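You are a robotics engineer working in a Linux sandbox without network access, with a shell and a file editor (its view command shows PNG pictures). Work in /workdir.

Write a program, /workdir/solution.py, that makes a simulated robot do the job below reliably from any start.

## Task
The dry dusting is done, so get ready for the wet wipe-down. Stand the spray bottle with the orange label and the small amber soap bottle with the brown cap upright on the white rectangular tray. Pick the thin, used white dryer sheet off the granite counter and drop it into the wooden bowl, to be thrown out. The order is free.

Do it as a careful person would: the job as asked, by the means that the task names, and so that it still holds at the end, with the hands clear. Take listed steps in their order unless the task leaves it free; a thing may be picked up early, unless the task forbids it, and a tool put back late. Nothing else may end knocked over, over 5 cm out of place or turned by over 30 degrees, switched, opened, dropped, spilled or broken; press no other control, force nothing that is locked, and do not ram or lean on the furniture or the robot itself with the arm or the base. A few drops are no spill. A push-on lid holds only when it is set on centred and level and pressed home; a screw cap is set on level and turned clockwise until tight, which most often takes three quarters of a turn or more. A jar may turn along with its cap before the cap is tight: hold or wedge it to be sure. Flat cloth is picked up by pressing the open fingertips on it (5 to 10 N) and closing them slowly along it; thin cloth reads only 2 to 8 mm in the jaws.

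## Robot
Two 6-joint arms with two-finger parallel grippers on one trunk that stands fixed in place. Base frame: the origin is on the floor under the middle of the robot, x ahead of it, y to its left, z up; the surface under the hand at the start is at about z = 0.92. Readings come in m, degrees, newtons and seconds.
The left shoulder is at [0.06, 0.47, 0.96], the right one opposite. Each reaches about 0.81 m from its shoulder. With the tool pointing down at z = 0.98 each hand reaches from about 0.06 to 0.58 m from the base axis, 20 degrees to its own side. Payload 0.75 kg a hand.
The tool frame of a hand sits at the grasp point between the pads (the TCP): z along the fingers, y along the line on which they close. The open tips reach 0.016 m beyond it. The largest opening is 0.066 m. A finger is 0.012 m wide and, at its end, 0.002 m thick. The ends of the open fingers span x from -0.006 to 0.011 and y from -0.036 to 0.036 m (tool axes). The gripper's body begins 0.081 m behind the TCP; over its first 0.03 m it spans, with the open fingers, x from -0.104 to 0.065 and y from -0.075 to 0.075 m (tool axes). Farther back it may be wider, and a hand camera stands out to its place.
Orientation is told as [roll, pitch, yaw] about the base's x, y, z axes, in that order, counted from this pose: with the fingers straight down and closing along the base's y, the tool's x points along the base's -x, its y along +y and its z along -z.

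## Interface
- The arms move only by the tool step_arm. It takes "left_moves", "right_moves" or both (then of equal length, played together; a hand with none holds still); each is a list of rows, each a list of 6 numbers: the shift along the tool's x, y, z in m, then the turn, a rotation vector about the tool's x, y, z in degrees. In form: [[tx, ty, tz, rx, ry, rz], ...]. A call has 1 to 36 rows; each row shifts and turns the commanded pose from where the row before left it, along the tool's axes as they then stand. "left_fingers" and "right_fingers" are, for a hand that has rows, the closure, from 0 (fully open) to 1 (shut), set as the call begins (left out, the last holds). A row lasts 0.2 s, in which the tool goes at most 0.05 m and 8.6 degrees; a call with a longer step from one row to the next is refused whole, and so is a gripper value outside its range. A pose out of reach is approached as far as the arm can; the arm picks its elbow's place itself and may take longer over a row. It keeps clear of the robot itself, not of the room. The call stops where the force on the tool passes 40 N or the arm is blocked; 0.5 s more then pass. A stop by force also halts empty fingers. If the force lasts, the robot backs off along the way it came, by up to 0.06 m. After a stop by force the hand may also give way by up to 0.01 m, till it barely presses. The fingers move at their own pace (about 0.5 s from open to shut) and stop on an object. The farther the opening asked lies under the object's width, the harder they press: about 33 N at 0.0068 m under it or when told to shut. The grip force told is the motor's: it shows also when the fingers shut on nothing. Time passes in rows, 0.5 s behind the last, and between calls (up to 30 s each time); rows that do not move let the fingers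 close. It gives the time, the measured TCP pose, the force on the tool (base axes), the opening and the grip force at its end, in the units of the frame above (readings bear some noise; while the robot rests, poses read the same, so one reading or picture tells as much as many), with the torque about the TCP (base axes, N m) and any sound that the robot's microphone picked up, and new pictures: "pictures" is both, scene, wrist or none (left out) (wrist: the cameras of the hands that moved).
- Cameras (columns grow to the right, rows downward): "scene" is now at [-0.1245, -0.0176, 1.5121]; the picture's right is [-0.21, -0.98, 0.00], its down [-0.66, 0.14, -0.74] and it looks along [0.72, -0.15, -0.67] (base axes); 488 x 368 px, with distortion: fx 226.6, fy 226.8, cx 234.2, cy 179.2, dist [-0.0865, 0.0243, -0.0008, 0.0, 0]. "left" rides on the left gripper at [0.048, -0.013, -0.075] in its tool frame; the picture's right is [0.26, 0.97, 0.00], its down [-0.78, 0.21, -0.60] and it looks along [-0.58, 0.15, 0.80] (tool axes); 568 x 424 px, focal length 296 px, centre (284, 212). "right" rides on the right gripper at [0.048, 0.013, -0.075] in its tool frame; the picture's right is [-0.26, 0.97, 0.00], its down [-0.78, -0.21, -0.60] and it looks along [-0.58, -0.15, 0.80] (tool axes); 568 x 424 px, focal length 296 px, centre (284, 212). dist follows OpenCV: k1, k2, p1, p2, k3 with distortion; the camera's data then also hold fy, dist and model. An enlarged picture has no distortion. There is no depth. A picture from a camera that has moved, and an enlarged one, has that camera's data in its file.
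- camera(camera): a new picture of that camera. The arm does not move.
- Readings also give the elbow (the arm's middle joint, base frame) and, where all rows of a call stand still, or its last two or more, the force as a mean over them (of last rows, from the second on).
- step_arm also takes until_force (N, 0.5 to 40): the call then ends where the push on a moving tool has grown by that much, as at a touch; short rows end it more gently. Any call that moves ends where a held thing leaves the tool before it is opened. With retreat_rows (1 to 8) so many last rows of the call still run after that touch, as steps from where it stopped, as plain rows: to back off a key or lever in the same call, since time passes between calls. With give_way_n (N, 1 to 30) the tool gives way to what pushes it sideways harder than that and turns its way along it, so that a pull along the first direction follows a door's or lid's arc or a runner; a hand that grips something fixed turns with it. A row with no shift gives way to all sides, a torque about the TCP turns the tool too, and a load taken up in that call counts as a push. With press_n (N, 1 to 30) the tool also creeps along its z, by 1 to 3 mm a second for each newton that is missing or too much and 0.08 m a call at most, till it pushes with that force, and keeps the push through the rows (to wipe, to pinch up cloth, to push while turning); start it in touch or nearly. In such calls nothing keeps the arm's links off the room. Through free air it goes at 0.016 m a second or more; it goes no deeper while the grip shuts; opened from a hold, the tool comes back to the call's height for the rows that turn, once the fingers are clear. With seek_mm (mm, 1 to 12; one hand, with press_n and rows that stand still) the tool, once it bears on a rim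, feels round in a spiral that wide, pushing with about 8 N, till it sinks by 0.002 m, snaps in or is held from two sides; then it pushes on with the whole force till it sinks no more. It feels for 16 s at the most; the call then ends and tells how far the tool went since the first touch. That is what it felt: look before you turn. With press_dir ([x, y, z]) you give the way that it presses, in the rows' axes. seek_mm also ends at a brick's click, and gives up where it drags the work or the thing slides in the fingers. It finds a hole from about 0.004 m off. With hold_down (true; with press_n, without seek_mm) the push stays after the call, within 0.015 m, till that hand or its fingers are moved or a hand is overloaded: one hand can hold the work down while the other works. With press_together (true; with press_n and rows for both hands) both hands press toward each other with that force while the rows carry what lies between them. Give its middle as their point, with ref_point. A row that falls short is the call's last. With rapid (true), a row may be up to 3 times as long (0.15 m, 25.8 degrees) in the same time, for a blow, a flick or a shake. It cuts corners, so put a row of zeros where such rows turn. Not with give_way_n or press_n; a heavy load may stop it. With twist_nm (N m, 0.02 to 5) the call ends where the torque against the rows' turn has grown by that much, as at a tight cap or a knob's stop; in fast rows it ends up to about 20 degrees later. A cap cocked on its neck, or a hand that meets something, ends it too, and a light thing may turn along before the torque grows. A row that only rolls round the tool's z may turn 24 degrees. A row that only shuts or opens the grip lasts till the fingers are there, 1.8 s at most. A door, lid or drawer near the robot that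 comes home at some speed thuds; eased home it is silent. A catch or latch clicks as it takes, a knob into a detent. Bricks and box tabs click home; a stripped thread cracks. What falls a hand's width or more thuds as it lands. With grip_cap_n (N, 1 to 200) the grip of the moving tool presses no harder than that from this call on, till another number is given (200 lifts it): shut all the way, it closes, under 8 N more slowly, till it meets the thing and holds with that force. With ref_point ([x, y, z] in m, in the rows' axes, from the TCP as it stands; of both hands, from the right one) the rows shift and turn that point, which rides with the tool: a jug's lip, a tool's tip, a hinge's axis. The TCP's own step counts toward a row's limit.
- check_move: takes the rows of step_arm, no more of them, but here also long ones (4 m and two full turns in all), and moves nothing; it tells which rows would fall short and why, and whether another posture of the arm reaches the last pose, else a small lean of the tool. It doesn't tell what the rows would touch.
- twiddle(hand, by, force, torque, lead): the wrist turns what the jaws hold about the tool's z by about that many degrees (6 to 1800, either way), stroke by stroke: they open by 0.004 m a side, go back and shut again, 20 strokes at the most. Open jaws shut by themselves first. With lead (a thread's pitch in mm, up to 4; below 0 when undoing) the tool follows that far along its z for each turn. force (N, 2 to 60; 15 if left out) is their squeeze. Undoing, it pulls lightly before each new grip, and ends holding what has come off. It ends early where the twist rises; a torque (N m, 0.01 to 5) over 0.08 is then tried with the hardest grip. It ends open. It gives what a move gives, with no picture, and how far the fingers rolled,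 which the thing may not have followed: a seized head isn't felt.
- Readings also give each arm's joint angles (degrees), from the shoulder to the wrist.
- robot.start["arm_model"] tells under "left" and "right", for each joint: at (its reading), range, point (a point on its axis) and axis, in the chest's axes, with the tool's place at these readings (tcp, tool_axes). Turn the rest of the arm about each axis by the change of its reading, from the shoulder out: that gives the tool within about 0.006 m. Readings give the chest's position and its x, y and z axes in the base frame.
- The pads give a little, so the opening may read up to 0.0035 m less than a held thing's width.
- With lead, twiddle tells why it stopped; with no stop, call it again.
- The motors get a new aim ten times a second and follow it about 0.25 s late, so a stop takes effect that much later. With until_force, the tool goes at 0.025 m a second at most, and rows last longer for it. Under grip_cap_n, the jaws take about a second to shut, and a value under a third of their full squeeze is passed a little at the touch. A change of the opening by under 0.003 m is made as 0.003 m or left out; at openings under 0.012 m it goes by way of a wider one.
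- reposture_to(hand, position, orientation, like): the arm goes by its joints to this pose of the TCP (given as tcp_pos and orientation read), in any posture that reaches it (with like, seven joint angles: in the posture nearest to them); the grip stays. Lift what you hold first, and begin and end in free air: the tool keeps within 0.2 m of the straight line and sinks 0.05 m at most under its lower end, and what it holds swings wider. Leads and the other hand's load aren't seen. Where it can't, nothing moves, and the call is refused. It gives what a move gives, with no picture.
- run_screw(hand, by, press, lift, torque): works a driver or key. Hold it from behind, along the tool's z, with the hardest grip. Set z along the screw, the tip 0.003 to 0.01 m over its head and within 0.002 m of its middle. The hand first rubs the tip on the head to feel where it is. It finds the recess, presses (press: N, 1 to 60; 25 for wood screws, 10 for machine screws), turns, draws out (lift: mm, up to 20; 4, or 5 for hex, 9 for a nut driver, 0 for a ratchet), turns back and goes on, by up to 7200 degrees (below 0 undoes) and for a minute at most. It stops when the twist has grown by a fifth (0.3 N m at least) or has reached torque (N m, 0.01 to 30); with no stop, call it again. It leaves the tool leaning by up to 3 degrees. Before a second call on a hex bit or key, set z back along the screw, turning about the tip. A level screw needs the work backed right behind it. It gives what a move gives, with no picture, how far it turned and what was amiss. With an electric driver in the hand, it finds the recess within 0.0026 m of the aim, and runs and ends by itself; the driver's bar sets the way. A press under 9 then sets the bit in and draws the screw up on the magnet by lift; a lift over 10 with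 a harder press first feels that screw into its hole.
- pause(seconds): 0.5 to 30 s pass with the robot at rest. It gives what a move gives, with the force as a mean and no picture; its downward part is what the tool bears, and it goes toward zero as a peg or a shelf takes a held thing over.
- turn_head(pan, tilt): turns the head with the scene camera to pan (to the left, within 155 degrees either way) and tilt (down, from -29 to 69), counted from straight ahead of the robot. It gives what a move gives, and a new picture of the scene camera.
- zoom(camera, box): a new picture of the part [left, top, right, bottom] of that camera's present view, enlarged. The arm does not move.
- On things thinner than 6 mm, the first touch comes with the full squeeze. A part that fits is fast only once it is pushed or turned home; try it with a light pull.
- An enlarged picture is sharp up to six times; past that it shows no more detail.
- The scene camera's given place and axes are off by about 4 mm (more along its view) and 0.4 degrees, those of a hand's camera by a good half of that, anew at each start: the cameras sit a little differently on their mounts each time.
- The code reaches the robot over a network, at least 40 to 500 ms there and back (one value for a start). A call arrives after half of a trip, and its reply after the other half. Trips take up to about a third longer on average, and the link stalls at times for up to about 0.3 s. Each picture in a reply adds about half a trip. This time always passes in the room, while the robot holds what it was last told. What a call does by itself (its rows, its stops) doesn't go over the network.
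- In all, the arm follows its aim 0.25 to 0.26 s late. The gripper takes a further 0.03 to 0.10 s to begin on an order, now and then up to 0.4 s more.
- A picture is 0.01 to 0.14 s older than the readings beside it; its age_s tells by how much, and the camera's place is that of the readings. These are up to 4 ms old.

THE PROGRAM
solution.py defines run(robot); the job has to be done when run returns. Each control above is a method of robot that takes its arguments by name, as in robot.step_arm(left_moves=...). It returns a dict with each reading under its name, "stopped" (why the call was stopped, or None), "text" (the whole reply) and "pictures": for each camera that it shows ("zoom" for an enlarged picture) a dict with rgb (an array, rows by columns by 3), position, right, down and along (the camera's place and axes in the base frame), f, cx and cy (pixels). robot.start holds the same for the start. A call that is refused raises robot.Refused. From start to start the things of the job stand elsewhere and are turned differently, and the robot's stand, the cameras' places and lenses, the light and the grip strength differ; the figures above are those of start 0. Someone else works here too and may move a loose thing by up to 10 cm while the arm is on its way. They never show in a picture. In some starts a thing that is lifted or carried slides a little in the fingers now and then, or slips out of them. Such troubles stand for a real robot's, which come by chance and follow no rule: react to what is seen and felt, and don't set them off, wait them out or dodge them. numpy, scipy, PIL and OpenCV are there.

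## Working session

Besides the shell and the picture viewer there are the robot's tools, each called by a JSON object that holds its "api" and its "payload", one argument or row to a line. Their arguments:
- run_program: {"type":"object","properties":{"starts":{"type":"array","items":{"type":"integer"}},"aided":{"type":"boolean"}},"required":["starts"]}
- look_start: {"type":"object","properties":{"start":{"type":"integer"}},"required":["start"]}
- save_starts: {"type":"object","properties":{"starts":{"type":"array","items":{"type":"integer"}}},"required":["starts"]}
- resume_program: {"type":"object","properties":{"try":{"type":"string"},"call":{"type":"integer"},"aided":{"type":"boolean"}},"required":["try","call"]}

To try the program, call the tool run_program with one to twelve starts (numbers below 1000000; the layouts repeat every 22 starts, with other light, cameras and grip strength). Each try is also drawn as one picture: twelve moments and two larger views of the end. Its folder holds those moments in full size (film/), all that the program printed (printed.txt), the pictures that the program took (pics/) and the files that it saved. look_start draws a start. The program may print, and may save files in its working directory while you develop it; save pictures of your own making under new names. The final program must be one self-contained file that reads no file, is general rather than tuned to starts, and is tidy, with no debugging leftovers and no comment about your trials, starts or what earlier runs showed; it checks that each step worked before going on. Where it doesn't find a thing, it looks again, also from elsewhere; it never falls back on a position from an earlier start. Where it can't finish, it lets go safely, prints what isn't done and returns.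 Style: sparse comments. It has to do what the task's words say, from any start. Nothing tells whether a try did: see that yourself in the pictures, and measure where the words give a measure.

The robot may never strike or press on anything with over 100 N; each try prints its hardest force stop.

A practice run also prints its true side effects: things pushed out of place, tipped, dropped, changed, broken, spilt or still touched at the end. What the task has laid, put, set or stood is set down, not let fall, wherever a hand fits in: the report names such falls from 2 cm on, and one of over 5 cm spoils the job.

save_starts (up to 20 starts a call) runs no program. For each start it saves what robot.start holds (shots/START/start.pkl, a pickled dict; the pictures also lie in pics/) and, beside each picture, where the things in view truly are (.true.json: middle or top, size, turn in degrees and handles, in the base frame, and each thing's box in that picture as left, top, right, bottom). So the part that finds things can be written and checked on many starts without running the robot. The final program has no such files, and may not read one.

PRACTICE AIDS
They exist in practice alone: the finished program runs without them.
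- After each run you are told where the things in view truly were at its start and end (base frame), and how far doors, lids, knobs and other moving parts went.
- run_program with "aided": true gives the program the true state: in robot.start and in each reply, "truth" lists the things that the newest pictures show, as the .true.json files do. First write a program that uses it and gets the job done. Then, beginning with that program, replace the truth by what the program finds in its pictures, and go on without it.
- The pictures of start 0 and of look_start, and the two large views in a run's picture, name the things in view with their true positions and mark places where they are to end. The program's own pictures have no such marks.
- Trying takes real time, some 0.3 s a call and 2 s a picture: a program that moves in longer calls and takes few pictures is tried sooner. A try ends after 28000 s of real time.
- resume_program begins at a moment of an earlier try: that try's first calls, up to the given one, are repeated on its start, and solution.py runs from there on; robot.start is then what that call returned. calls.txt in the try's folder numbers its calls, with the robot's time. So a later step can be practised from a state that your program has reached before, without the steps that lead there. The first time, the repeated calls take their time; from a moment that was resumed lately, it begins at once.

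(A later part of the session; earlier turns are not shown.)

```bash
cd /workdir && wc -l dev/*.py && cat dev/build.sh && cat dev/dbg.py
```

```text
    27 dev/base0.py
    39 dev/dbg.py
     9 dev/mont.py
   102 dev/p1_geom.py
   178 dev/p2_view.py
   349 dev/p2b_find.py
   151 dev/p3_arm.py
   202 dev/p4_plan.py
   299 dev/p5_job.py
  1281 dev/src.py
    13 dev/t1.py
    38 dev/t10.py
    34 dev/t11.py
    26 dev/t12.py
    50 dev/t2.py
    19 dev/t3.py
    10 dev/t4.py
    26 dev/t5.py
    22 dev/t6.py
    27 dev/t7.py
    36 dev/t8.py
    21 dev/t9.py
  2959 total
#!/bin/sh
cd /workdir
cat dev/p1_geom.py dev/p2_view.py dev/p2b_find.py dev/p3_arm.py dev/p4_plan.py dev/p5_job.py > dev/src.py
cp dev/src.py solution.py
[ "$1" = dbg ] && cat dev/dbg.py >> solution.py
python3 -m py_compile solution.py


# ---- development logging
import builtins, pickle, time as _time
np.set_printoptions(precision=4, suppress=True, linewidth=200)
_log = open('log.txt', 'w')
_state = {'n': 0, 'pic': 0, 't': 0}
def L(*a):
    builtins.print(f"[{_state['n']} {_state['t']:.0f}s]", *a, file=_log, flush=True)
def print(*a):
    builtins.print(*a); L('>>', *a)
_call = Link.call
def _c(self, control, **k):
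    r = _call(self, control, **k); _state['n'] += 1; _state['t'] = self.last['time_s']
    if control in ('step_arm', 'pause'):
        s = 'left' if 'left_moves' in k else 'right'
        extra = [l for l in r['text'].split('\n') if not l.startswith(('left_', 'right_', 'time_s', 'chest', 'head', 'truth', 'left joints', 'right joints'))]
        L('  step', s, len(k.get(s + '_moves', [])), {a: b for a, b in k.items() if not a.endswith(('_moves', '_dir'))}, r[s + '_tcp_pos'], 'F', r[s + '_wrist_force'], 'w', r[s + '_grip_width'], r[s + '_grasp_force'], r['stopped'] or '', extra or '')
    return r
Link.call = _c
def _b(b): return None if b is None else f"{b.kind.name} foot {b.foot} axis {b.axis.round(2)} noz {None if b.nozzle is None else b.nozzle.round(2)} s {b.score:.2f}"
def _wrap(cls, name, after):
    f = getattr(cls, name)
    def g(self, *a, **k):
        r = f(self, *a, **k); after(self, r, *a, **k); return r
    setattr(cls, name, g)
def _dump(tag, views, **more):
    pickle.dump({'views': [dict(jpg=cv2.imencode('.png', v.rgb)[1], eye=v.eye, axes=v.axes, f=v.f, centre=v.centre, grey=getattr(v, 'grey', None), free=cv2.imencode('.png', np.uint16(v.free * 1000))[1]) for v in views], **more}, open(f"v{_state['n']:03d}_{tag}.pkl", 'wb'))
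_cl = classify
def classify(view, grey):
    view.grey = grey; _cl(view, grey)
_wrap(Eyes, 'survey', lambda s, r: _dump('survey', r))
_wrap(Job, 'sight', lambda s, r, arm, *a, **k: _dump('sight', r, p=arm.pose().p, R=arm.pose().R))
_wrap(Eyes, 'hand_view', lambda s, r, arm, *a: L('  hand', arm.side, 'off', (arm.offset * 1000).round(1), 'twist', np.degrees(rotvec(arm.twist)).round(1), 'true', arm.pose().p))
_wrap(Job, 'look', lambda s, r: L('LOOK tray', s.tray, 'bowl', s.bowl, 'sheet', s.sheet and (s.sheet.middle, round(s.sheet.area, 4)), 'clutter', len(s.clutter), ''.join('\n     ' + _b(b) for b in s.bottles.values())))
_wrap(Job, 'choose_transfer', lambda s, r: L('PLAN', r and (r.arm.side, r.bottle.kind.name, round(r.cost, 2), 'z', r.grasp.R[:, 2].round(2), 'to', r.placed.foot, r.release.R[:, 2].round(2))))
_wrap(Job, 'confirm', lambda s, r, *a: L('confirm', _b(r)))
_wrap(Job, 'take', lambda s, r, *a: L('took', _b(r)))
_wrap(Job, 'check_hold', lambda s, r, *a: L('hold', _b(r[0])))
```

```bash
cd /workdir && cat dev/p1_geom.py dev/p2_view.py
```

```text
"""Stands the spray bottle and the soap bottle on the tray and puts the dryer sheet in the bowl.

All places are in the frame of the scene camera. A hand finds its true pose in that frame by
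matching the granite's speckle in its own picture against the scene camera's.
"""
from dataclasses import dataclass, replace

import cv2
import numpy as np
from scipy.optimize import least_squares
from scipy.spatial import cKDTree
from scipy.spatial.distance import cdist
from scipy.spatial.transform import Rotation

COUNTER = 0.92
UP = np.array([0.0, 0.0, 1.0])
FINGERS_DOWN = np.diag([-1.0, 1.0, -1.0])


class Trouble(Exception):
    """A step did not work; the job goes on from a fresh look."""


def unit(v):
    return v / np.maximum(np.linalg.norm(v, axis=-1, keepdims=True), 1e-9)


def dot(a, b):
    return np.sum(a * b, axis=-1)


def level(angle):
    return np.stack([np.cos(angle), np.sin(angle), np.zeros_like(angle)], axis=-1)


def bearing(v):
    return np.arctan2(v[..., 1], v[..., 0])


def turn(rotvec):
    return Rotation.from_rotvec(rotvec).as_matrix()


def rotvec(matrix):
    return Rotation.from_matrix(matrix).as_rotvec()


def tool_axes(heading, dip):
    """Fingers pointing along a heading and dipping below level (radians), closing level."""
    return turn(UP * heading) @ turn([0.0, dip - np.pi / 2, 0.0]) @ FINGERS_DOWN


def grid(*axes):
    return np.stack(np.meshgrid(*axes, indexing="ij"), axis=-1).reshape(-1, len(axes))


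@dataclass
class Pose:
    """Place and axes of a tool, or a stack of them."""
    p: np.ndarray
    R: np.ndarray

    def shifted(self, by):
        return Pose(self.p + by, self.R)

    def backed(self, distance):
        return self.shifted(-distance * self.R[..., 2])

    def __getitem__(self, i):
        return Pose(self.p[i], self.R[i])


def stack(poses):
    return Pose(np.concatenate([q.p.reshape(-1, 3) for q in poses]),
                np.concatenate([q.R.reshape(-1, 3, 3) for q in poses]))


def steps_between(a, b, step, step_deg):
    angle = np.degrees(np.linalg.norm(rotvec(a.R.T @ b.R)))
    return int(np.ceil(max(np.linalg.norm(b.p - a.p) / step, angle / step_deg, 1.0)))


def line(a, b, step=0.01):
    n = steps_between(a, b, step, 2.0)
    t = np.linspace(0.0, 1.0, n + 1)[:, None]
    return Pose(a.p + t * (b.p - a.p), a.R @ turn(t * rotvec(a.R.T @ b.R)))


def climb(score, start, steps, rounds):
    """Pattern search for the parameters with the best score."""
    best, steps = np.array(start, float), np.array(steps, float)
    moves = grid(*[[0, -1, 1, -2, 2] if len(best) < 4 else [0, -1, 1]] * len(best))
    for _ in range(rounds):
        for _ in range(8):
            tried = best + moves * steps
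            winner = int(np.argmax(score(tried)))
            best = tried[winner]
            if winner == 0:
                break
        steps = steps / 2
    return best


def blur(image, sigma):
    return cv2.GaussianBlur(image, (0, 0), sigma)


def lookup(image, pixels, outside=0.0):
    """The image's values at pixels given in an array of any shape."""
    flat = np.clip(pixels, -9, 9000).astype(np.float32).reshape(-1, 2)
    padded = np.resize(flat, (len(flat) // 1000 + 1, 1000, 2))
    values = cv2.remap(image, padded, None, cv2.INTER_LINEAR, borderValue=(outside,) * 4)
    return values.reshape(-1, *image.shape[2:])[:len(flat)].reshape(pixels.shape[:-1] + image.shape[2:])


class View:
    """A picture with its pinhole camera, its colour maps and the distance to known things in it."""

    def __init__(self, picture):
        self.rgb = np.ascontiguousarray(picture["rgb"])
        self.eye = np.array(picture["position"], float)
        self.axes = turn(rotvec(np.array([picture[k] for k in ("right", "down", "along")], float).T))
        self.f, self.centre = picture["f"], np.array([picture["cx"], picture["cy"]])
        self.free = np.where(self.rgb.any(axis=2), 9.0, 0.0).astype(np.float32)
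        self.maps = {}

    @classmethod
    def stitched(cls, tiles, f=650.0):
        low = np.min([-np.array([t["cx"], t["cy"]]) / t["f"] for t in tiles], axis=0)
        high = np.max([(t["rgb"].shape[1::-1] - np.array([t["cx"], t["cy"]])) / t["f"] for t in tiles], axis=0)
        width, height = (int(n) for n in (high - low) * f)
        canvas = np.zeros((height, width, 3), np.uint8)
        for t in tiles:
            k = f / t["f"]
            warp = np.array([[k, 0, -low[0] * f - k * t["cx"]], [0, k, -low[1] * f - k * t["cy"]]])
            cv2.warpAffine(np.ascontiguousarray(t["rgb"]), warp, (width, height), canvas,
                           cv2.INTER_LINEAR, cv2.BORDER_TRANSPARENT)
        return cls({**tiles[0], "rgb": canvas, "f": f, "cx": -low[0] * f, "cy": -low[1] * f})

    def project(self, points):
        local = (points - self.eye) @ self.axes
        return self.centre + self.f * local[..., :2] / np.maximum(local[..., 2:], 1e-4)

    def sample(self, image, points, outside=0.0):
        return lookup(image, self.project(points), outside)

    def seen(self, colour, points):
        """A colour's rating at these points, and whether each is in sight."""
        pixels = self.project(points)
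        in_sight = lookup(self.free, pixels) > np.linalg.norm(points - self.eye, axis=-1)
        return lookup(self.maps[colour], pixels), in_sight

    def move(self, pivot, shift, rotation):
        self.eye = pivot + shift + rotation @ (self.eye - pivot)
        self.axes = rotation @ self.axes

    def cover_hull(self, points, distance):
        hull = cv2.convexHull(np.clip(self.project(points), -5000, 5000).astype(np.int32))
        mask = cv2.fillConvexPoly(np.zeros(self.free.shape, np.uint8), hull, 1) > 0
        self.free[mask] = np.minimum(self.free[mask], distance)

    def cover_balls(self, balls):
        depths = (balls[:, :3] - self.eye) @ self.axes[:, 2]
        distances = np.linalg.norm(balls[:, :3] - self.eye, axis=1)
        layer = np.full_like(self.free, 9.0)
        for i in np.argsort(-distances):
            if depths[i] > 0.4 * distances[i]:
                column, row = self.project(balls[i, :3])
                radius = self.f * balls[i, 3] * np.sqrt(distances[i] / depths[i]) / depths[i]
                cv2.circle(layer, (int(column), int(row)), int(radius) + 1, float(distances[i]), -1)
        self.free = np.minimum(self.free, layer)


class Chart:
    """A grid of points on a level plane, for seeing it from straight above."""

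    def __init__(self, low, high, cell, z=COUNTER):
        self.low, self.cell, self.z = np.array(low[:2], float), cell, z
        xs, ys = (np.arange(low[i], high[i], cell) for i in (0, 1))
        self.points = grid(xs, ys, [z]).reshape(len(xs), len(ys), 3)

    def at(self, columns_rows):
        xy = self.low + self.cell * np.asarray(columns_rows, float)[..., ::-1]
        return np.concatenate([xy, np.full_like(xy[..., :1], self.z)], axis=-1)


def speckles(view, chart):
    """Places and descriptors of the granite's flecks."""
    grey = view.sample(cv2.cvtColor(view.rgb, cv2.COLOR_RGB2GRAY).astype(np.float32), chart.points)
    detail = blur(grey, 1.0) - blur(grey, 8.0)
    even = np.clip(128 + 55 * detail / np.sqrt(blur(detail ** 2, 8.0) + 16), 0, 255).astype(np.uint8)
    sift = cv2.SIFT_create(contrastThreshold=0.03)
    keys = list({k.pt: k for k in sift.detect(even)}.values())
    for key in keys:
        key.angle = 0
    keys, descriptors = sift.compute(even, keys)
    return chart.at(np.array([k.pt for k in keys]).reshape(-1, 2)), descriptors


class Granite:
    """The counter's pattern as the scene camera sees it."""

    def __init__(self, view):
        self.view = view
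        self.points, self.descriptors = speckles(view, Chart((0.2, -0.8), (1.05, 0.85), 0.0015))

    def match(self, view):
        """The same flecks as another view and the scene camera place them, or None."""
        middle = view.eye + 0.3 * level(bearing(view.axes[:, 2]))
        points, descriptors = speckles(view, Chart(middle - 0.34, middle + 0.34, 0.0015))
        near = np.abs(self.points - middle)[:, :2].max(axis=1) < 0.44
        if len(points) < 30 or near.sum() < 30:
            return None
        known = self.points[near]
        gate = np.uint8(cdist(points, known) < 0.11)
        pairs = cv2.BFMatcher().knnMatch(descriptors, self.descriptors[near], 2, mask=gate)
        good = [p[0] for p in pairs if len(p) == 2 and p[0].distance < 0.85 * p[1].distance]
        if len(good) < 30:
            return None
        seen, known = points[[m.queryIdx for m in good]], known[[m.trainIdx for m in good]]
        _, agree = cv2.findHomography(seen[:, :2], known[:, :2], cv2.RANSAC, 0.003, maxIters=5000)
        if agree is None or agree.sum() < 30:
            return None
        return seen[agree.ravel() > 0], known[agree.ravel() > 0]

    def align(self, hands, scene_too=False):
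        """Shift and turn (six numbers) of the scene camera and of each hand that make the flecks meet.
        A hand is given as (view, its tool point, matched flecks)."""
        scene = self.view

        def landed(view, pivot, points, fix):
            rotation = turn(fix[3:])
            eye, rays = pivot + fix[:3] + rotation @ (view.eye - pivot), (points - view.eye) @ rotation.T
            return (eye + rays * (COUNTER - eye[2]) / rays[:, 2:])[:, :2]

        def fixes_of(x):
            return (x if scene_too else np.r_[np.zeros(6), x]).reshape(-1, 6)

        def misfit(x):
            fixes = fixes_of(x)
            millimetre = 0.001 * (1 + fixes[0, 2] / (scene.eye[2] - COUNTER))
            terms = [fixes[0] / np.repeat([0.005, 0.007], 3)]
            for (view, pivot, (seen, known)), fix in zip(hands, fixes[1:]):
                gap = landed(view, pivot, seen, fix) - landed(scene, scene.eye, known, fixes[0])
                terms += [np.arcsinh(gap.ravel() / millimetre), fix / np.repeat([0.005, 0.05], 3)]
            return np.concatenate(terms)

        return fixes_of(least_squares(misfit, np.zeros(6 * (len(hands) + scene_too)), x_scale=0.01).x)


# One open finger's outline in the tool's axes: lower edge, tip, upper edge.
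FINGER = np.array([[0.0163, 0.0585, -0.029], [0.008, 0.0338, 0.0177], [-0.0013, 0.033, 0.016], [-0.0196, 0.0384, -0.031]])
MIRROR = np.array([1.0, -1.0, 1.0])
WIDEST = 0.066


def mount_error(view, tool):
    """How far a hand camera sits off its given place (tool axes), from where its open fingers show."""
    grey = blur(view.rgb.astype(np.float32).mean(axis=2), 1.0) + 8
    edges = FINGER[:-1, None] + np.linspace(0.05, 0.95, 20)[:, None] * np.diff(FINGER, axis=0)[:, None]

    def score(shifts, width):
        total = -0.5 * np.linalg.norm(shifts, axis=1)
        for side, sign in ((edges, 1), (edges * MIRROR, -1)):
            pixels = view.project(tool.p + (side - shifts[:, None, None]) @ tool.R.T)
            out = sign * width * unit(pixels[:, :, -1:] - pixels[:, :, :1])[..., ::-1] * [-1, 1]
            ratio = lookup(grey, pixels + out, 50.0) / lookup(grey, pixels - out, 50.0)
            total = total + np.clip(np.log(ratio), -0.7, 0.7).mean(axis=(1, 2))
        return total

    shifts = grid(*[np.linspace(-0.008, 0.008, 9)] * 3)
    return climb(lambda s: score(s, 2.0), shifts[np.argmax(score(shifts, 5.0))], [0.001] * 3, 3)


def cover_fingers(view, tool, opening):
    outline = np.concatenate([FINGER, FINGER[[0, 3]] + 0.75 * (FINGER[[0, 3]] - FINGER[[1, 2]])])
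    outline = outline - [0, (WIDEST - opening) / 2 + 0.001, 0]
    for side in (outline, outline * MIRROR):
        view.cover_hull(tool.p + side @ tool.R.T, 0.0)
```

```bash
cd /workdir && cat dev/p2b_find.py
```

```text
def ramp(x, zero, one):
    return np.clip((x - zero) / (one - zero), 0.0, 1.0)


def disc(radius):
    return cv2.getStructuringElement(cv2.MORPH_ELLIPSE, (2 * radius + 1,) * 2)


def granite_colour(view, flecks):
    return np.nanmedian(view.sample(blur(view.rgb.astype(np.float32), 5), flecks, np.nan), axis=0)


def classify(view, grey):
    """Rates each pixel for the colours of the job, taking the granite's colour as neutral."""
    rgb = blur(view.rgb.astype(np.float32), 0.9) / grey
    light = rgb.mean(axis=2)
    a, b = ((rgb[..., i] - rgb[..., i + 1]) / (light + 0.05) for i in (0, 1))
    hue, strength = np.degrees(np.arctan2(b, a)), np.hypot(a, b)

    def tint(low, high, least):
        return ramp(hue, low - 4, low + 4) * ramp(hue, high + 4, high - 4) * ramp(strength, 0.6 * least, least)

    plain = cv2.morphologyEx(light, cv2.MORPH_OPEN, disc(4))
    neutral = ramp(strength, 0.2, 0.13)
    pale = ramp(plain, 1.15, 1.45) * neutral
    warmth = blur(a + b, 1.5)
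    grain = cv2.medianBlur(np.uint8(np.clip(255 * (cv2.dilate(light, disc(3)) - cv2.erode(light, disc(3))), 0, 255)), 15)
    maps = {"red": tint(-5, 25, 0.26), "brown": tint(27, 54, 0.27), "tan": tint(54, 97, 0.18),
            "black": ramp(cv2.dilate(light, disc(1)), 0.65, 0.4),
            "white": ramp(plain, 0.8, 1.2) * neutral * ramp(warmth, 0.03, -0.02),
            "sheet": pale * ramp(warmth, 0.01, -0.02), "tray": pale * ramp(warmth, -0.04, -0.01),
            "glare": ramp(view.rgb.min(axis=2), 235.0, 248.0),
            "granite": cv2.morphologyEx(ramp(grain, 45.0, 80.0) * ramp(blur(strength, 3), 0.2, 0.12), cv2.MORPH_OPEN, disc(9)),
            "floor": cv2.morphologyEx(tint(35, 75, 0.17) * ramp(light, 0.8, 0.65), cv2.MORPH_OPEN, disc(8))}
    view.maps = {name: image.astype(np.float32) for name, image in maps.items()}


def tally(view, colour, inside, outside):
    """Per candidate: the colour summed inside its outline, the share in sight there, and the same outside."""
    sums = []
    for points in (inside, outside):
        values, in_sight = view.seen(colour, points)
        sums += [(values * in_sight).mean(axis=1), in_sight.mean(axis=1)]
    return np.array(sums)


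def contrast(tallies, weight=1.0):
    inside, share, outside, outside_share = np.sum(tallies, axis=0)
    return inside / np.maximum(share, 0.3) - weight * outside / np.maximum(outside_share, 0.3), share


def ball_chain(a, b, radius, count):
    return np.c_[np.linspace(a, b, count), np.full(count, radius)]


@dataclass
class Tray:
    middle: np.ndarray
    yaw: float
    score: float = 0.0
    HALF = np.array([0.13, 0.085])
    TOP = COUNTER + 0.039

    def beyond(self, points):
        """How far these places lie outside the tray's edges, along and across it."""
        return np.abs((points[..., :2] - self.middle[:2]) @ turn(UP * self.yaw)[:2, :2]) - self.HALF

    def margin(self, points):
        return -self.beyond(points).max(axis=-1)

    def spot(self, along, across):
        return self.middle + along * level(self.yaw) + across * level(self.yaw + np.pi / 2)

    def corners(self):
        top = np.array([self.spot(*(self.HALF * signs)) for signs in grid([-1, 1], [-1, 1])])
        return np.concatenate([top, top - 0.02 * UP])


def find_tray(views, near=None):
    t = np.linspace(-0.92, 0.92, 14)
    edge = np.concatenate([np.c_[t * 0 + s, t] for s in (-1, 1)] + [np.c_[t, t * 0 + s] for s in (-1, 1)])
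    field = grid(t[::3], t[::3]) * 0.8

    def score(params, margin):
        middles = np.c_[params[:, :2], np.full(len(params), Tray.TOP)][:, None]
        frames = np.stack([level(params[:, 2]), level(params[:, 2] + np.pi / 2)], axis=1)
        out, tallies = np.trunc(edge) @ frames, []
        for view in views:
            rim = middles + (edge * Tray.HALF) @ frames
            rim[..., 2] -= 0.016 * (dot(view.eye - rim, out) > 0)
            inside = np.concatenate([rim - margin * out, middles + (field * Tray.HALF) @ frames], axis=1)
            tallies.append(tally(view, "tray", inside, rim + margin * out))
        return contrast(tallies)[0]

    low, high = ((0.25, -0.6), (0.75, 0.6)) if near is None else (near - 0.14, near + 0.14)
    spots = Chart(low, high, 0.012, Tray.TOP).points.reshape(-1, 3)
    likely = blur(np.maximum(views[0].maps["tray"], views[0].free < 9), 15)
    spots = spots[views[0].sample(likely, spots) > 0.4]
    if not len(spots):
        return None
    params = np.concatenate([spots * [1, 1, 0] + UP * yaw for yaw in np.radians(np.arange(-90, 90, 10))])
    best = params[np.argmax(score(params, 0.015))]
    for margin in (0.008, 0.003):
        best = climb(lambda p: score(p, margin), best, [margin / 2, margin / 2, 4 * margin], 2)
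    tray = Tray(np.r_[best[:2], Tray.TOP], best[2], float(score(best[None], 0.008)[0]))
    return tray if tray.score > 0.55 else None


@dataclass
class Bowl:
    middle: np.ndarray
    score: float = 0.0
    RADIUS = 0.094
    RIM = COUNTER + 0.052

    def ring(self, radius, drop=0.0):
        return self.middle - drop * UP + radius * level(np.linspace(-np.pi, np.pi, 32, endpoint=False))

    def balls(self):
        return np.c_[np.concatenate([self.ring(0.088, 0.008), self.ring(0.072, 0.034)]), np.full(64, 0.011)]


def find_bowl(view, near=None):
    def score(params, margin):
        middles = np.c_[params, np.full(len(params), Bowl.RIM)][:, None]
        away = bearing(middles - view.eye)
        ring, far = level(away + np.linspace(-np.pi, np.pi, 41)[1:]), level(away + np.linspace(-2.1, 2.1, 30))
        return contrast([tally(view, "brown", middles + (Bowl.RADIUS - margin) * ring,
                               middles + (Bowl.RADIUS + margin) * far)])[0]

    low, high = ((0.2, -0.6), (0.75, 0.75)) if near is None else (near - 0.14, near + 0.14)
    params = Chart(low, high, 0.01).points.reshape(-1, 3)[:, :2]
    best = climb(lambda p: score(p, 0.004), params[np.argmax(score(params, 0.012))], [0.004, 0.004], 3)
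    bowl = Bowl(np.r_[best, Bowl.RIM], float(score(best[None], 0.008)[0]))
    return bowl if bowl.score > 0.5 else None


@dataclass(frozen=True)
class Kind:
    """Shape and colours of a bottle, by height over its foot. A band is (colour, from, to, how much
    of it has that colour)."""
    name: str
    profile: tuple
    bands: tuple
    grip_height: float
    dips: tuple
    has_nozzle: bool = False

    @property
    def height(self):
        return self.profile[-1][0]

    def radius(self, height):
        return np.interp(height, *np.transpose(self.profile))


SPRAY = Kind("spray bottle",
             ((0, .032), (.11, .032), (.122, .026), (.135, .02), (.146, .018), (.16, .019), (.168, .0172),
              (.186, .0172), (.19, .013), (.223, .013)),
             (("red", .056, .097, .65), ("white", .097, .167, .9), ("black", .168, .186, .7), ("brown", .012, .056, .65)),
             grip_height=0.147, dips=(22, 30, 38), has_nozzle=True)
SOAP = Kind("soap bottle",
            ((0, .026), (.105, .026), (.122, .014), (.127, .0152), (.15, .0152)),
            (("tan", .008, .097, .75), ("brown", .127, .15, .9)),
            grip_height=0.078, dips=(22, 29, 36, 44))


@dataclass(eq=False)
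class Bottle:
    kind: Kind
    foot: np.ndarray
    axis: np.ndarray
    nozzle: np.ndarray = None
    score: float = 0.0

    @property
    def upright(self):
        return self.axis[2] > 0.9

    def at(self, height):
        return self.foot + np.multiply.outer(height, self.axis)

    def balls(self):
        heights = np.arange(0.02, self.kind.height - 0.005, 0.012)
        balls = [np.c_[self.at(heights), self.kind.radius(heights)]]
        if self.nozzle is not None:
            balls += [ball_chain(self.at(0.211) - 0.012 * self.nozzle, self.at(0.211) + 0.036 * self.nozzle, 0.012, 5),
                      ball_chain(self.at(0.195) + 0.025 * self.nozzle, self.at(0.168) + 0.033 * self.nozzle, 0.006, 4)]
        return np.concatenate(balls)

    def moved(self, old, new):
        """The bottle as it goes along with a tool from one pose to another."""
        rotation = new.R @ old.R.T
        return replace(self, foot=new.p + rotation @ (self.foot - old.p), axis=rotation @ self.axis,
                       nozzle=None if self.nozzle is None else rotation @ self.nozzle)


def band_tally(view, kind, band, feet, axes, margin):
    colour, low, high, _ = band
    to_eye = view.eye - (feet + axes * (low + high) / 2)
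    side = unit(np.cross(axes, to_eye))
    front = np.cross(side, axes)
    widen = 1 / np.sqrt(1 - (kind.radius((low + high) / 2) / np.maximum(dot(to_eye, front), 0.05)) ** 2)
    frame = np.stack([axes, side * widen[:, None], front], axis=1)
    heights, arc = np.linspace(low + margin, high - margin, 8), np.linspace(-0.8, 0.8, 7)

    def outline(grow):
        flanks = [np.c_[heights, sign * (kind.radius(heights) + grow), 0 * heights] for sign in (-1, 1)]
        ends = [np.c_[0 * arc + end, arc * r, np.sqrt(1 - arc ** 2) * r]
                for end, r in ((low - grow, kind.radius(low)), (high + grow, kind.radius(high)))]
        return np.concatenate(flanks + ends)

    inside, outside = (feet[:, None] + outline(grow) @ frame for grow in (-margin, margin))
    if high == kind.height:
        from_top = dot(view.eye - feet, axes) > high
        outside[from_top, -len(arc):] = (feet[:, None] + (outline(margin)[-len(arc):] * [1, 1, -1]) @ frame)[from_top]
    return tally(view, colour, inside, outside)


def likeness(views, kind, feet, axes, margin):
    """From 0 to 1, how well the colour bands of each candidate fit. Two bands must be in sight."""
    marks, weights = [], []
    for band in kind.bands:
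        mark, share = contrast([band_tally(view, kind, band, feet, axes, margin) for view in views], 0.7)
        marks.append(np.log(np.maximum(mark / band[3], 0.0) + 0.1))
        weights.append(ramp(share, 0.1, 0.4))
    total = np.sum(weights, axis=0)
    return (np.exp(np.sum(np.multiply(marks, weights), axis=0) / np.maximum(total, 0.1)) - 0.1) * ramp(total, 1.0, 1.9)


def find_bottle(views, kind, tray, near=None, reach=0.13, lying=False):
    """The bottle that best fits the pictures, in the whole work area or near a place, or None."""
    colour, bottom, top, _ = kind.bands[1]
    middle, body = (bottom + top) / 2, kind.radius(0)

    def posed(params, floor):
        spots = np.c_[params[:, :2], np.full(len(params), floor)]
        if not lying:
            return spots, np.broadcast_to(UP, spots.shape)
        axes = level(params[:, 2])
        return spots + body * UP - middle * axes, axes

    low, high = ((0.2, -0.65), (0.85, 0.7)) if near is None else (near - reach, near + reach)
    area, found = Chart(low, high, 0.006).points.reshape(-1, 3) * [1, 1, 0], []
    for floor in (COUNTER,) if tray is None else (COUNTER, Tray.TOP):
        params = area
        if tray is not None:
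            margin = tray.margin(area)
            params = area[margin < (0.05 if lying else -0.015)] if floor == COUNTER else area[margin > -0.1 * lying]
        feet, axes = posed(params, floor)
        glimpses = [view.seen(colour, feet + middle * axes) for view in views]
        hits, sights = (np.sum(x, axis=0) for x in zip(*[(value * ok, ok) for value, ok in glimpses]))
        params = params[hits > 0.4 * np.maximum(sights, 1)]
        if not len(params):
            continue
        if lying:
            params = np.concatenate([params + UP * angle for angle in np.radians(np.arange(0, 360, 10))])
        else:
            params = params[:, :2]
        best = params[np.argmax(likeness(views, kind, *posed(params, floor), 0.005))]
        for margin, step in ((0.004, 0.003), (0.002, 0.001)):
            best = climb(lambda p: likeness(views, kind, *posed(p, floor), margin), best,
                         [step, step, 12 * step][:len(best)], 2)
        feet, axes = posed(best[None], floor)
        found.append(Bottle(kind, feet[0], axes[0].copy(), score=float(likeness(views, kind, feet, axes, 0.004)[0])))
    return max((b for b in found if b.score > 0.1), key=lambda b: b.score, default=None)


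def nozzle_way(views, bottle):
    """The way in which the sprayer points: the one whose outline takes in the most black."""
    ways = turn(np.radians(np.arange(0, 360, 10))[:, None] * bottle.axis) @ unit(np.cross(bottle.axis, [0.3, 0.2, 1.0]))
    head, fits = bottle.at(0.195), np.zeros(len(ways))
    for view in views:
        side = unit(np.cross(head - view.eye, bottle.axis))
        points = head + grid(*[np.linspace(-0.055, 0.055, 45)] * 2) @ [side, unit(np.cross(side, head - view.eye))]
        black, in_sight = view.seen("black", points)
        rays = unit(points - view.eye)
        for i, way in enumerate(ways):
            balls = replace(bottle, nozzle=way).balls()
            off_ray = np.linalg.norm(np.cross(balls[:, None, :3] - view.eye, rays), axis=-1)
            fits[i] += np.sum((black - 0.45) * in_sight * (off_ray < 0.85 * balls[:, 3:]).any(axis=0))
    return ways[np.argmax(fits)]


def fit_held(views, bottle, tool):
    """The bottle as it now sits in the fingers, where it may have slid and swung."""
    kind, across = bottle.kind, tool.R[:, 1]
    ahead, pivot = np.cross(across, bottle.axis), dot(tool.p - bottle.foot, bottle.axis)

    def posed(params):
        slide, swing, forward, lean, aside = params.T[..., None]
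        axes = unit(bottle.axis + np.tan(swing) * ahead + lean * across)
        return bottle.at(pivot) + forward * ahead + aside * across - (pivot + slide) * axes, axes

    def score(params, margin):
        return likeness(views, kind, *posed(params), margin) - np.abs(params) @ [1.0, 0.1, 1.0, 0.5, 4.0]

    params = grid(np.arange(-0.012, 0.07, 0.004), np.radians(np.arange(-32, 33, 4)), np.arange(-0.012, 0.013, 0.004), [0], [0])
    best = params[np.argmax(score(params, 0.004))]
    best = climb(lambda p: score(p, 0.0025), best, [0.002, 0.03, 0.002, 0.02, 0.002], 3)
    feet, axes = posed(best[None])
    nozzle = None if bottle.nozzle is None else unit(bottle.nozzle - axes[0] * dot(bottle.nozzle, axes[0]))
    return Bottle(kind, feet[0], axes[0], nozzle, float(likeness(views, kind, feet, axes, 0.004)[0]))


@dataclass
class Sheet:
    points: np.ndarray
    area: float

    @property
    def middle(self):
        return self.points.mean(axis=0)


def find_sheet(view, near=None):
    """The largest cool white patch that is neither a known thing nor a lamp's reflection."""
    chart = Chart((0.2, -0.6), (0.75, 0.75), 0.003, COUNTER + 0.006)
    white, in_sight = view.seen("sheet", chart.points)
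    glare = view.sample(cv2.dilate(view.maps["glare"], disc(6)), chart.points)
    mask = cv2.morphologyEx(np.uint8((white > 0.5) & in_sight), cv2.MORPH_OPEN, disc(2))
    count, labels = cv2.connectedComponents(mask)
    sheets = []
    for label in range(1, count):
        patch = labels == label
        sheet = Sheet(chart.points[patch], patch.sum() * chart.cell ** 2)
        if 0.002 < sheet.area < 0.05 and glare[patch].mean() < 0.3:
            if near is None or np.linalg.norm((sheet.middle - near)[:2]) < 0.16:
                sheets.append(sheet)
    return max(sheets, key=lambda s: s.area, default=None)


def find_clutter(views):
    """Balls that fill what stands on the counter unexplained: the columns through which no view sees granite."""
    scene, chart = views[0], Chart((0.3, -0.8), (0.95, 0.85), 0.02)
    explained = np.maximum.reduce([cv2.dilate(scene.maps["glare"], disc(14)), cv2.dilate(scene.maps["floor"], disc(4)),
                                   cv2.dilate(np.float32(scene.free < 9), disc(6))])
    solid = scene.sample(explained, chart.points + 0.02 * UP, 1.0) < 0.5
    levels, heights = np.arange(0.02, 0.28, 0.02), np.zeros(solid.shape, np.float32)
    for height in levels:
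        for view in views:
            solid &= view.sample(view.maps["granite"], chart.points + height * UP) < 0.5
        heights[solid] = height
    tall = cv2.morphologyEx(np.uint8(heights > 0.07), cv2.MORPH_OPEN, np.ones((2, 2), np.uint8))
    heights = cv2.dilate(heights, disc(3)) * cv2.dilate(tall, disc(1))
    points = np.concatenate([chart.points[heights > height - 0.03] + height * UP for height in levels[1:]])
    return np.c_[points, np.full(len(points), 0.014)]
```

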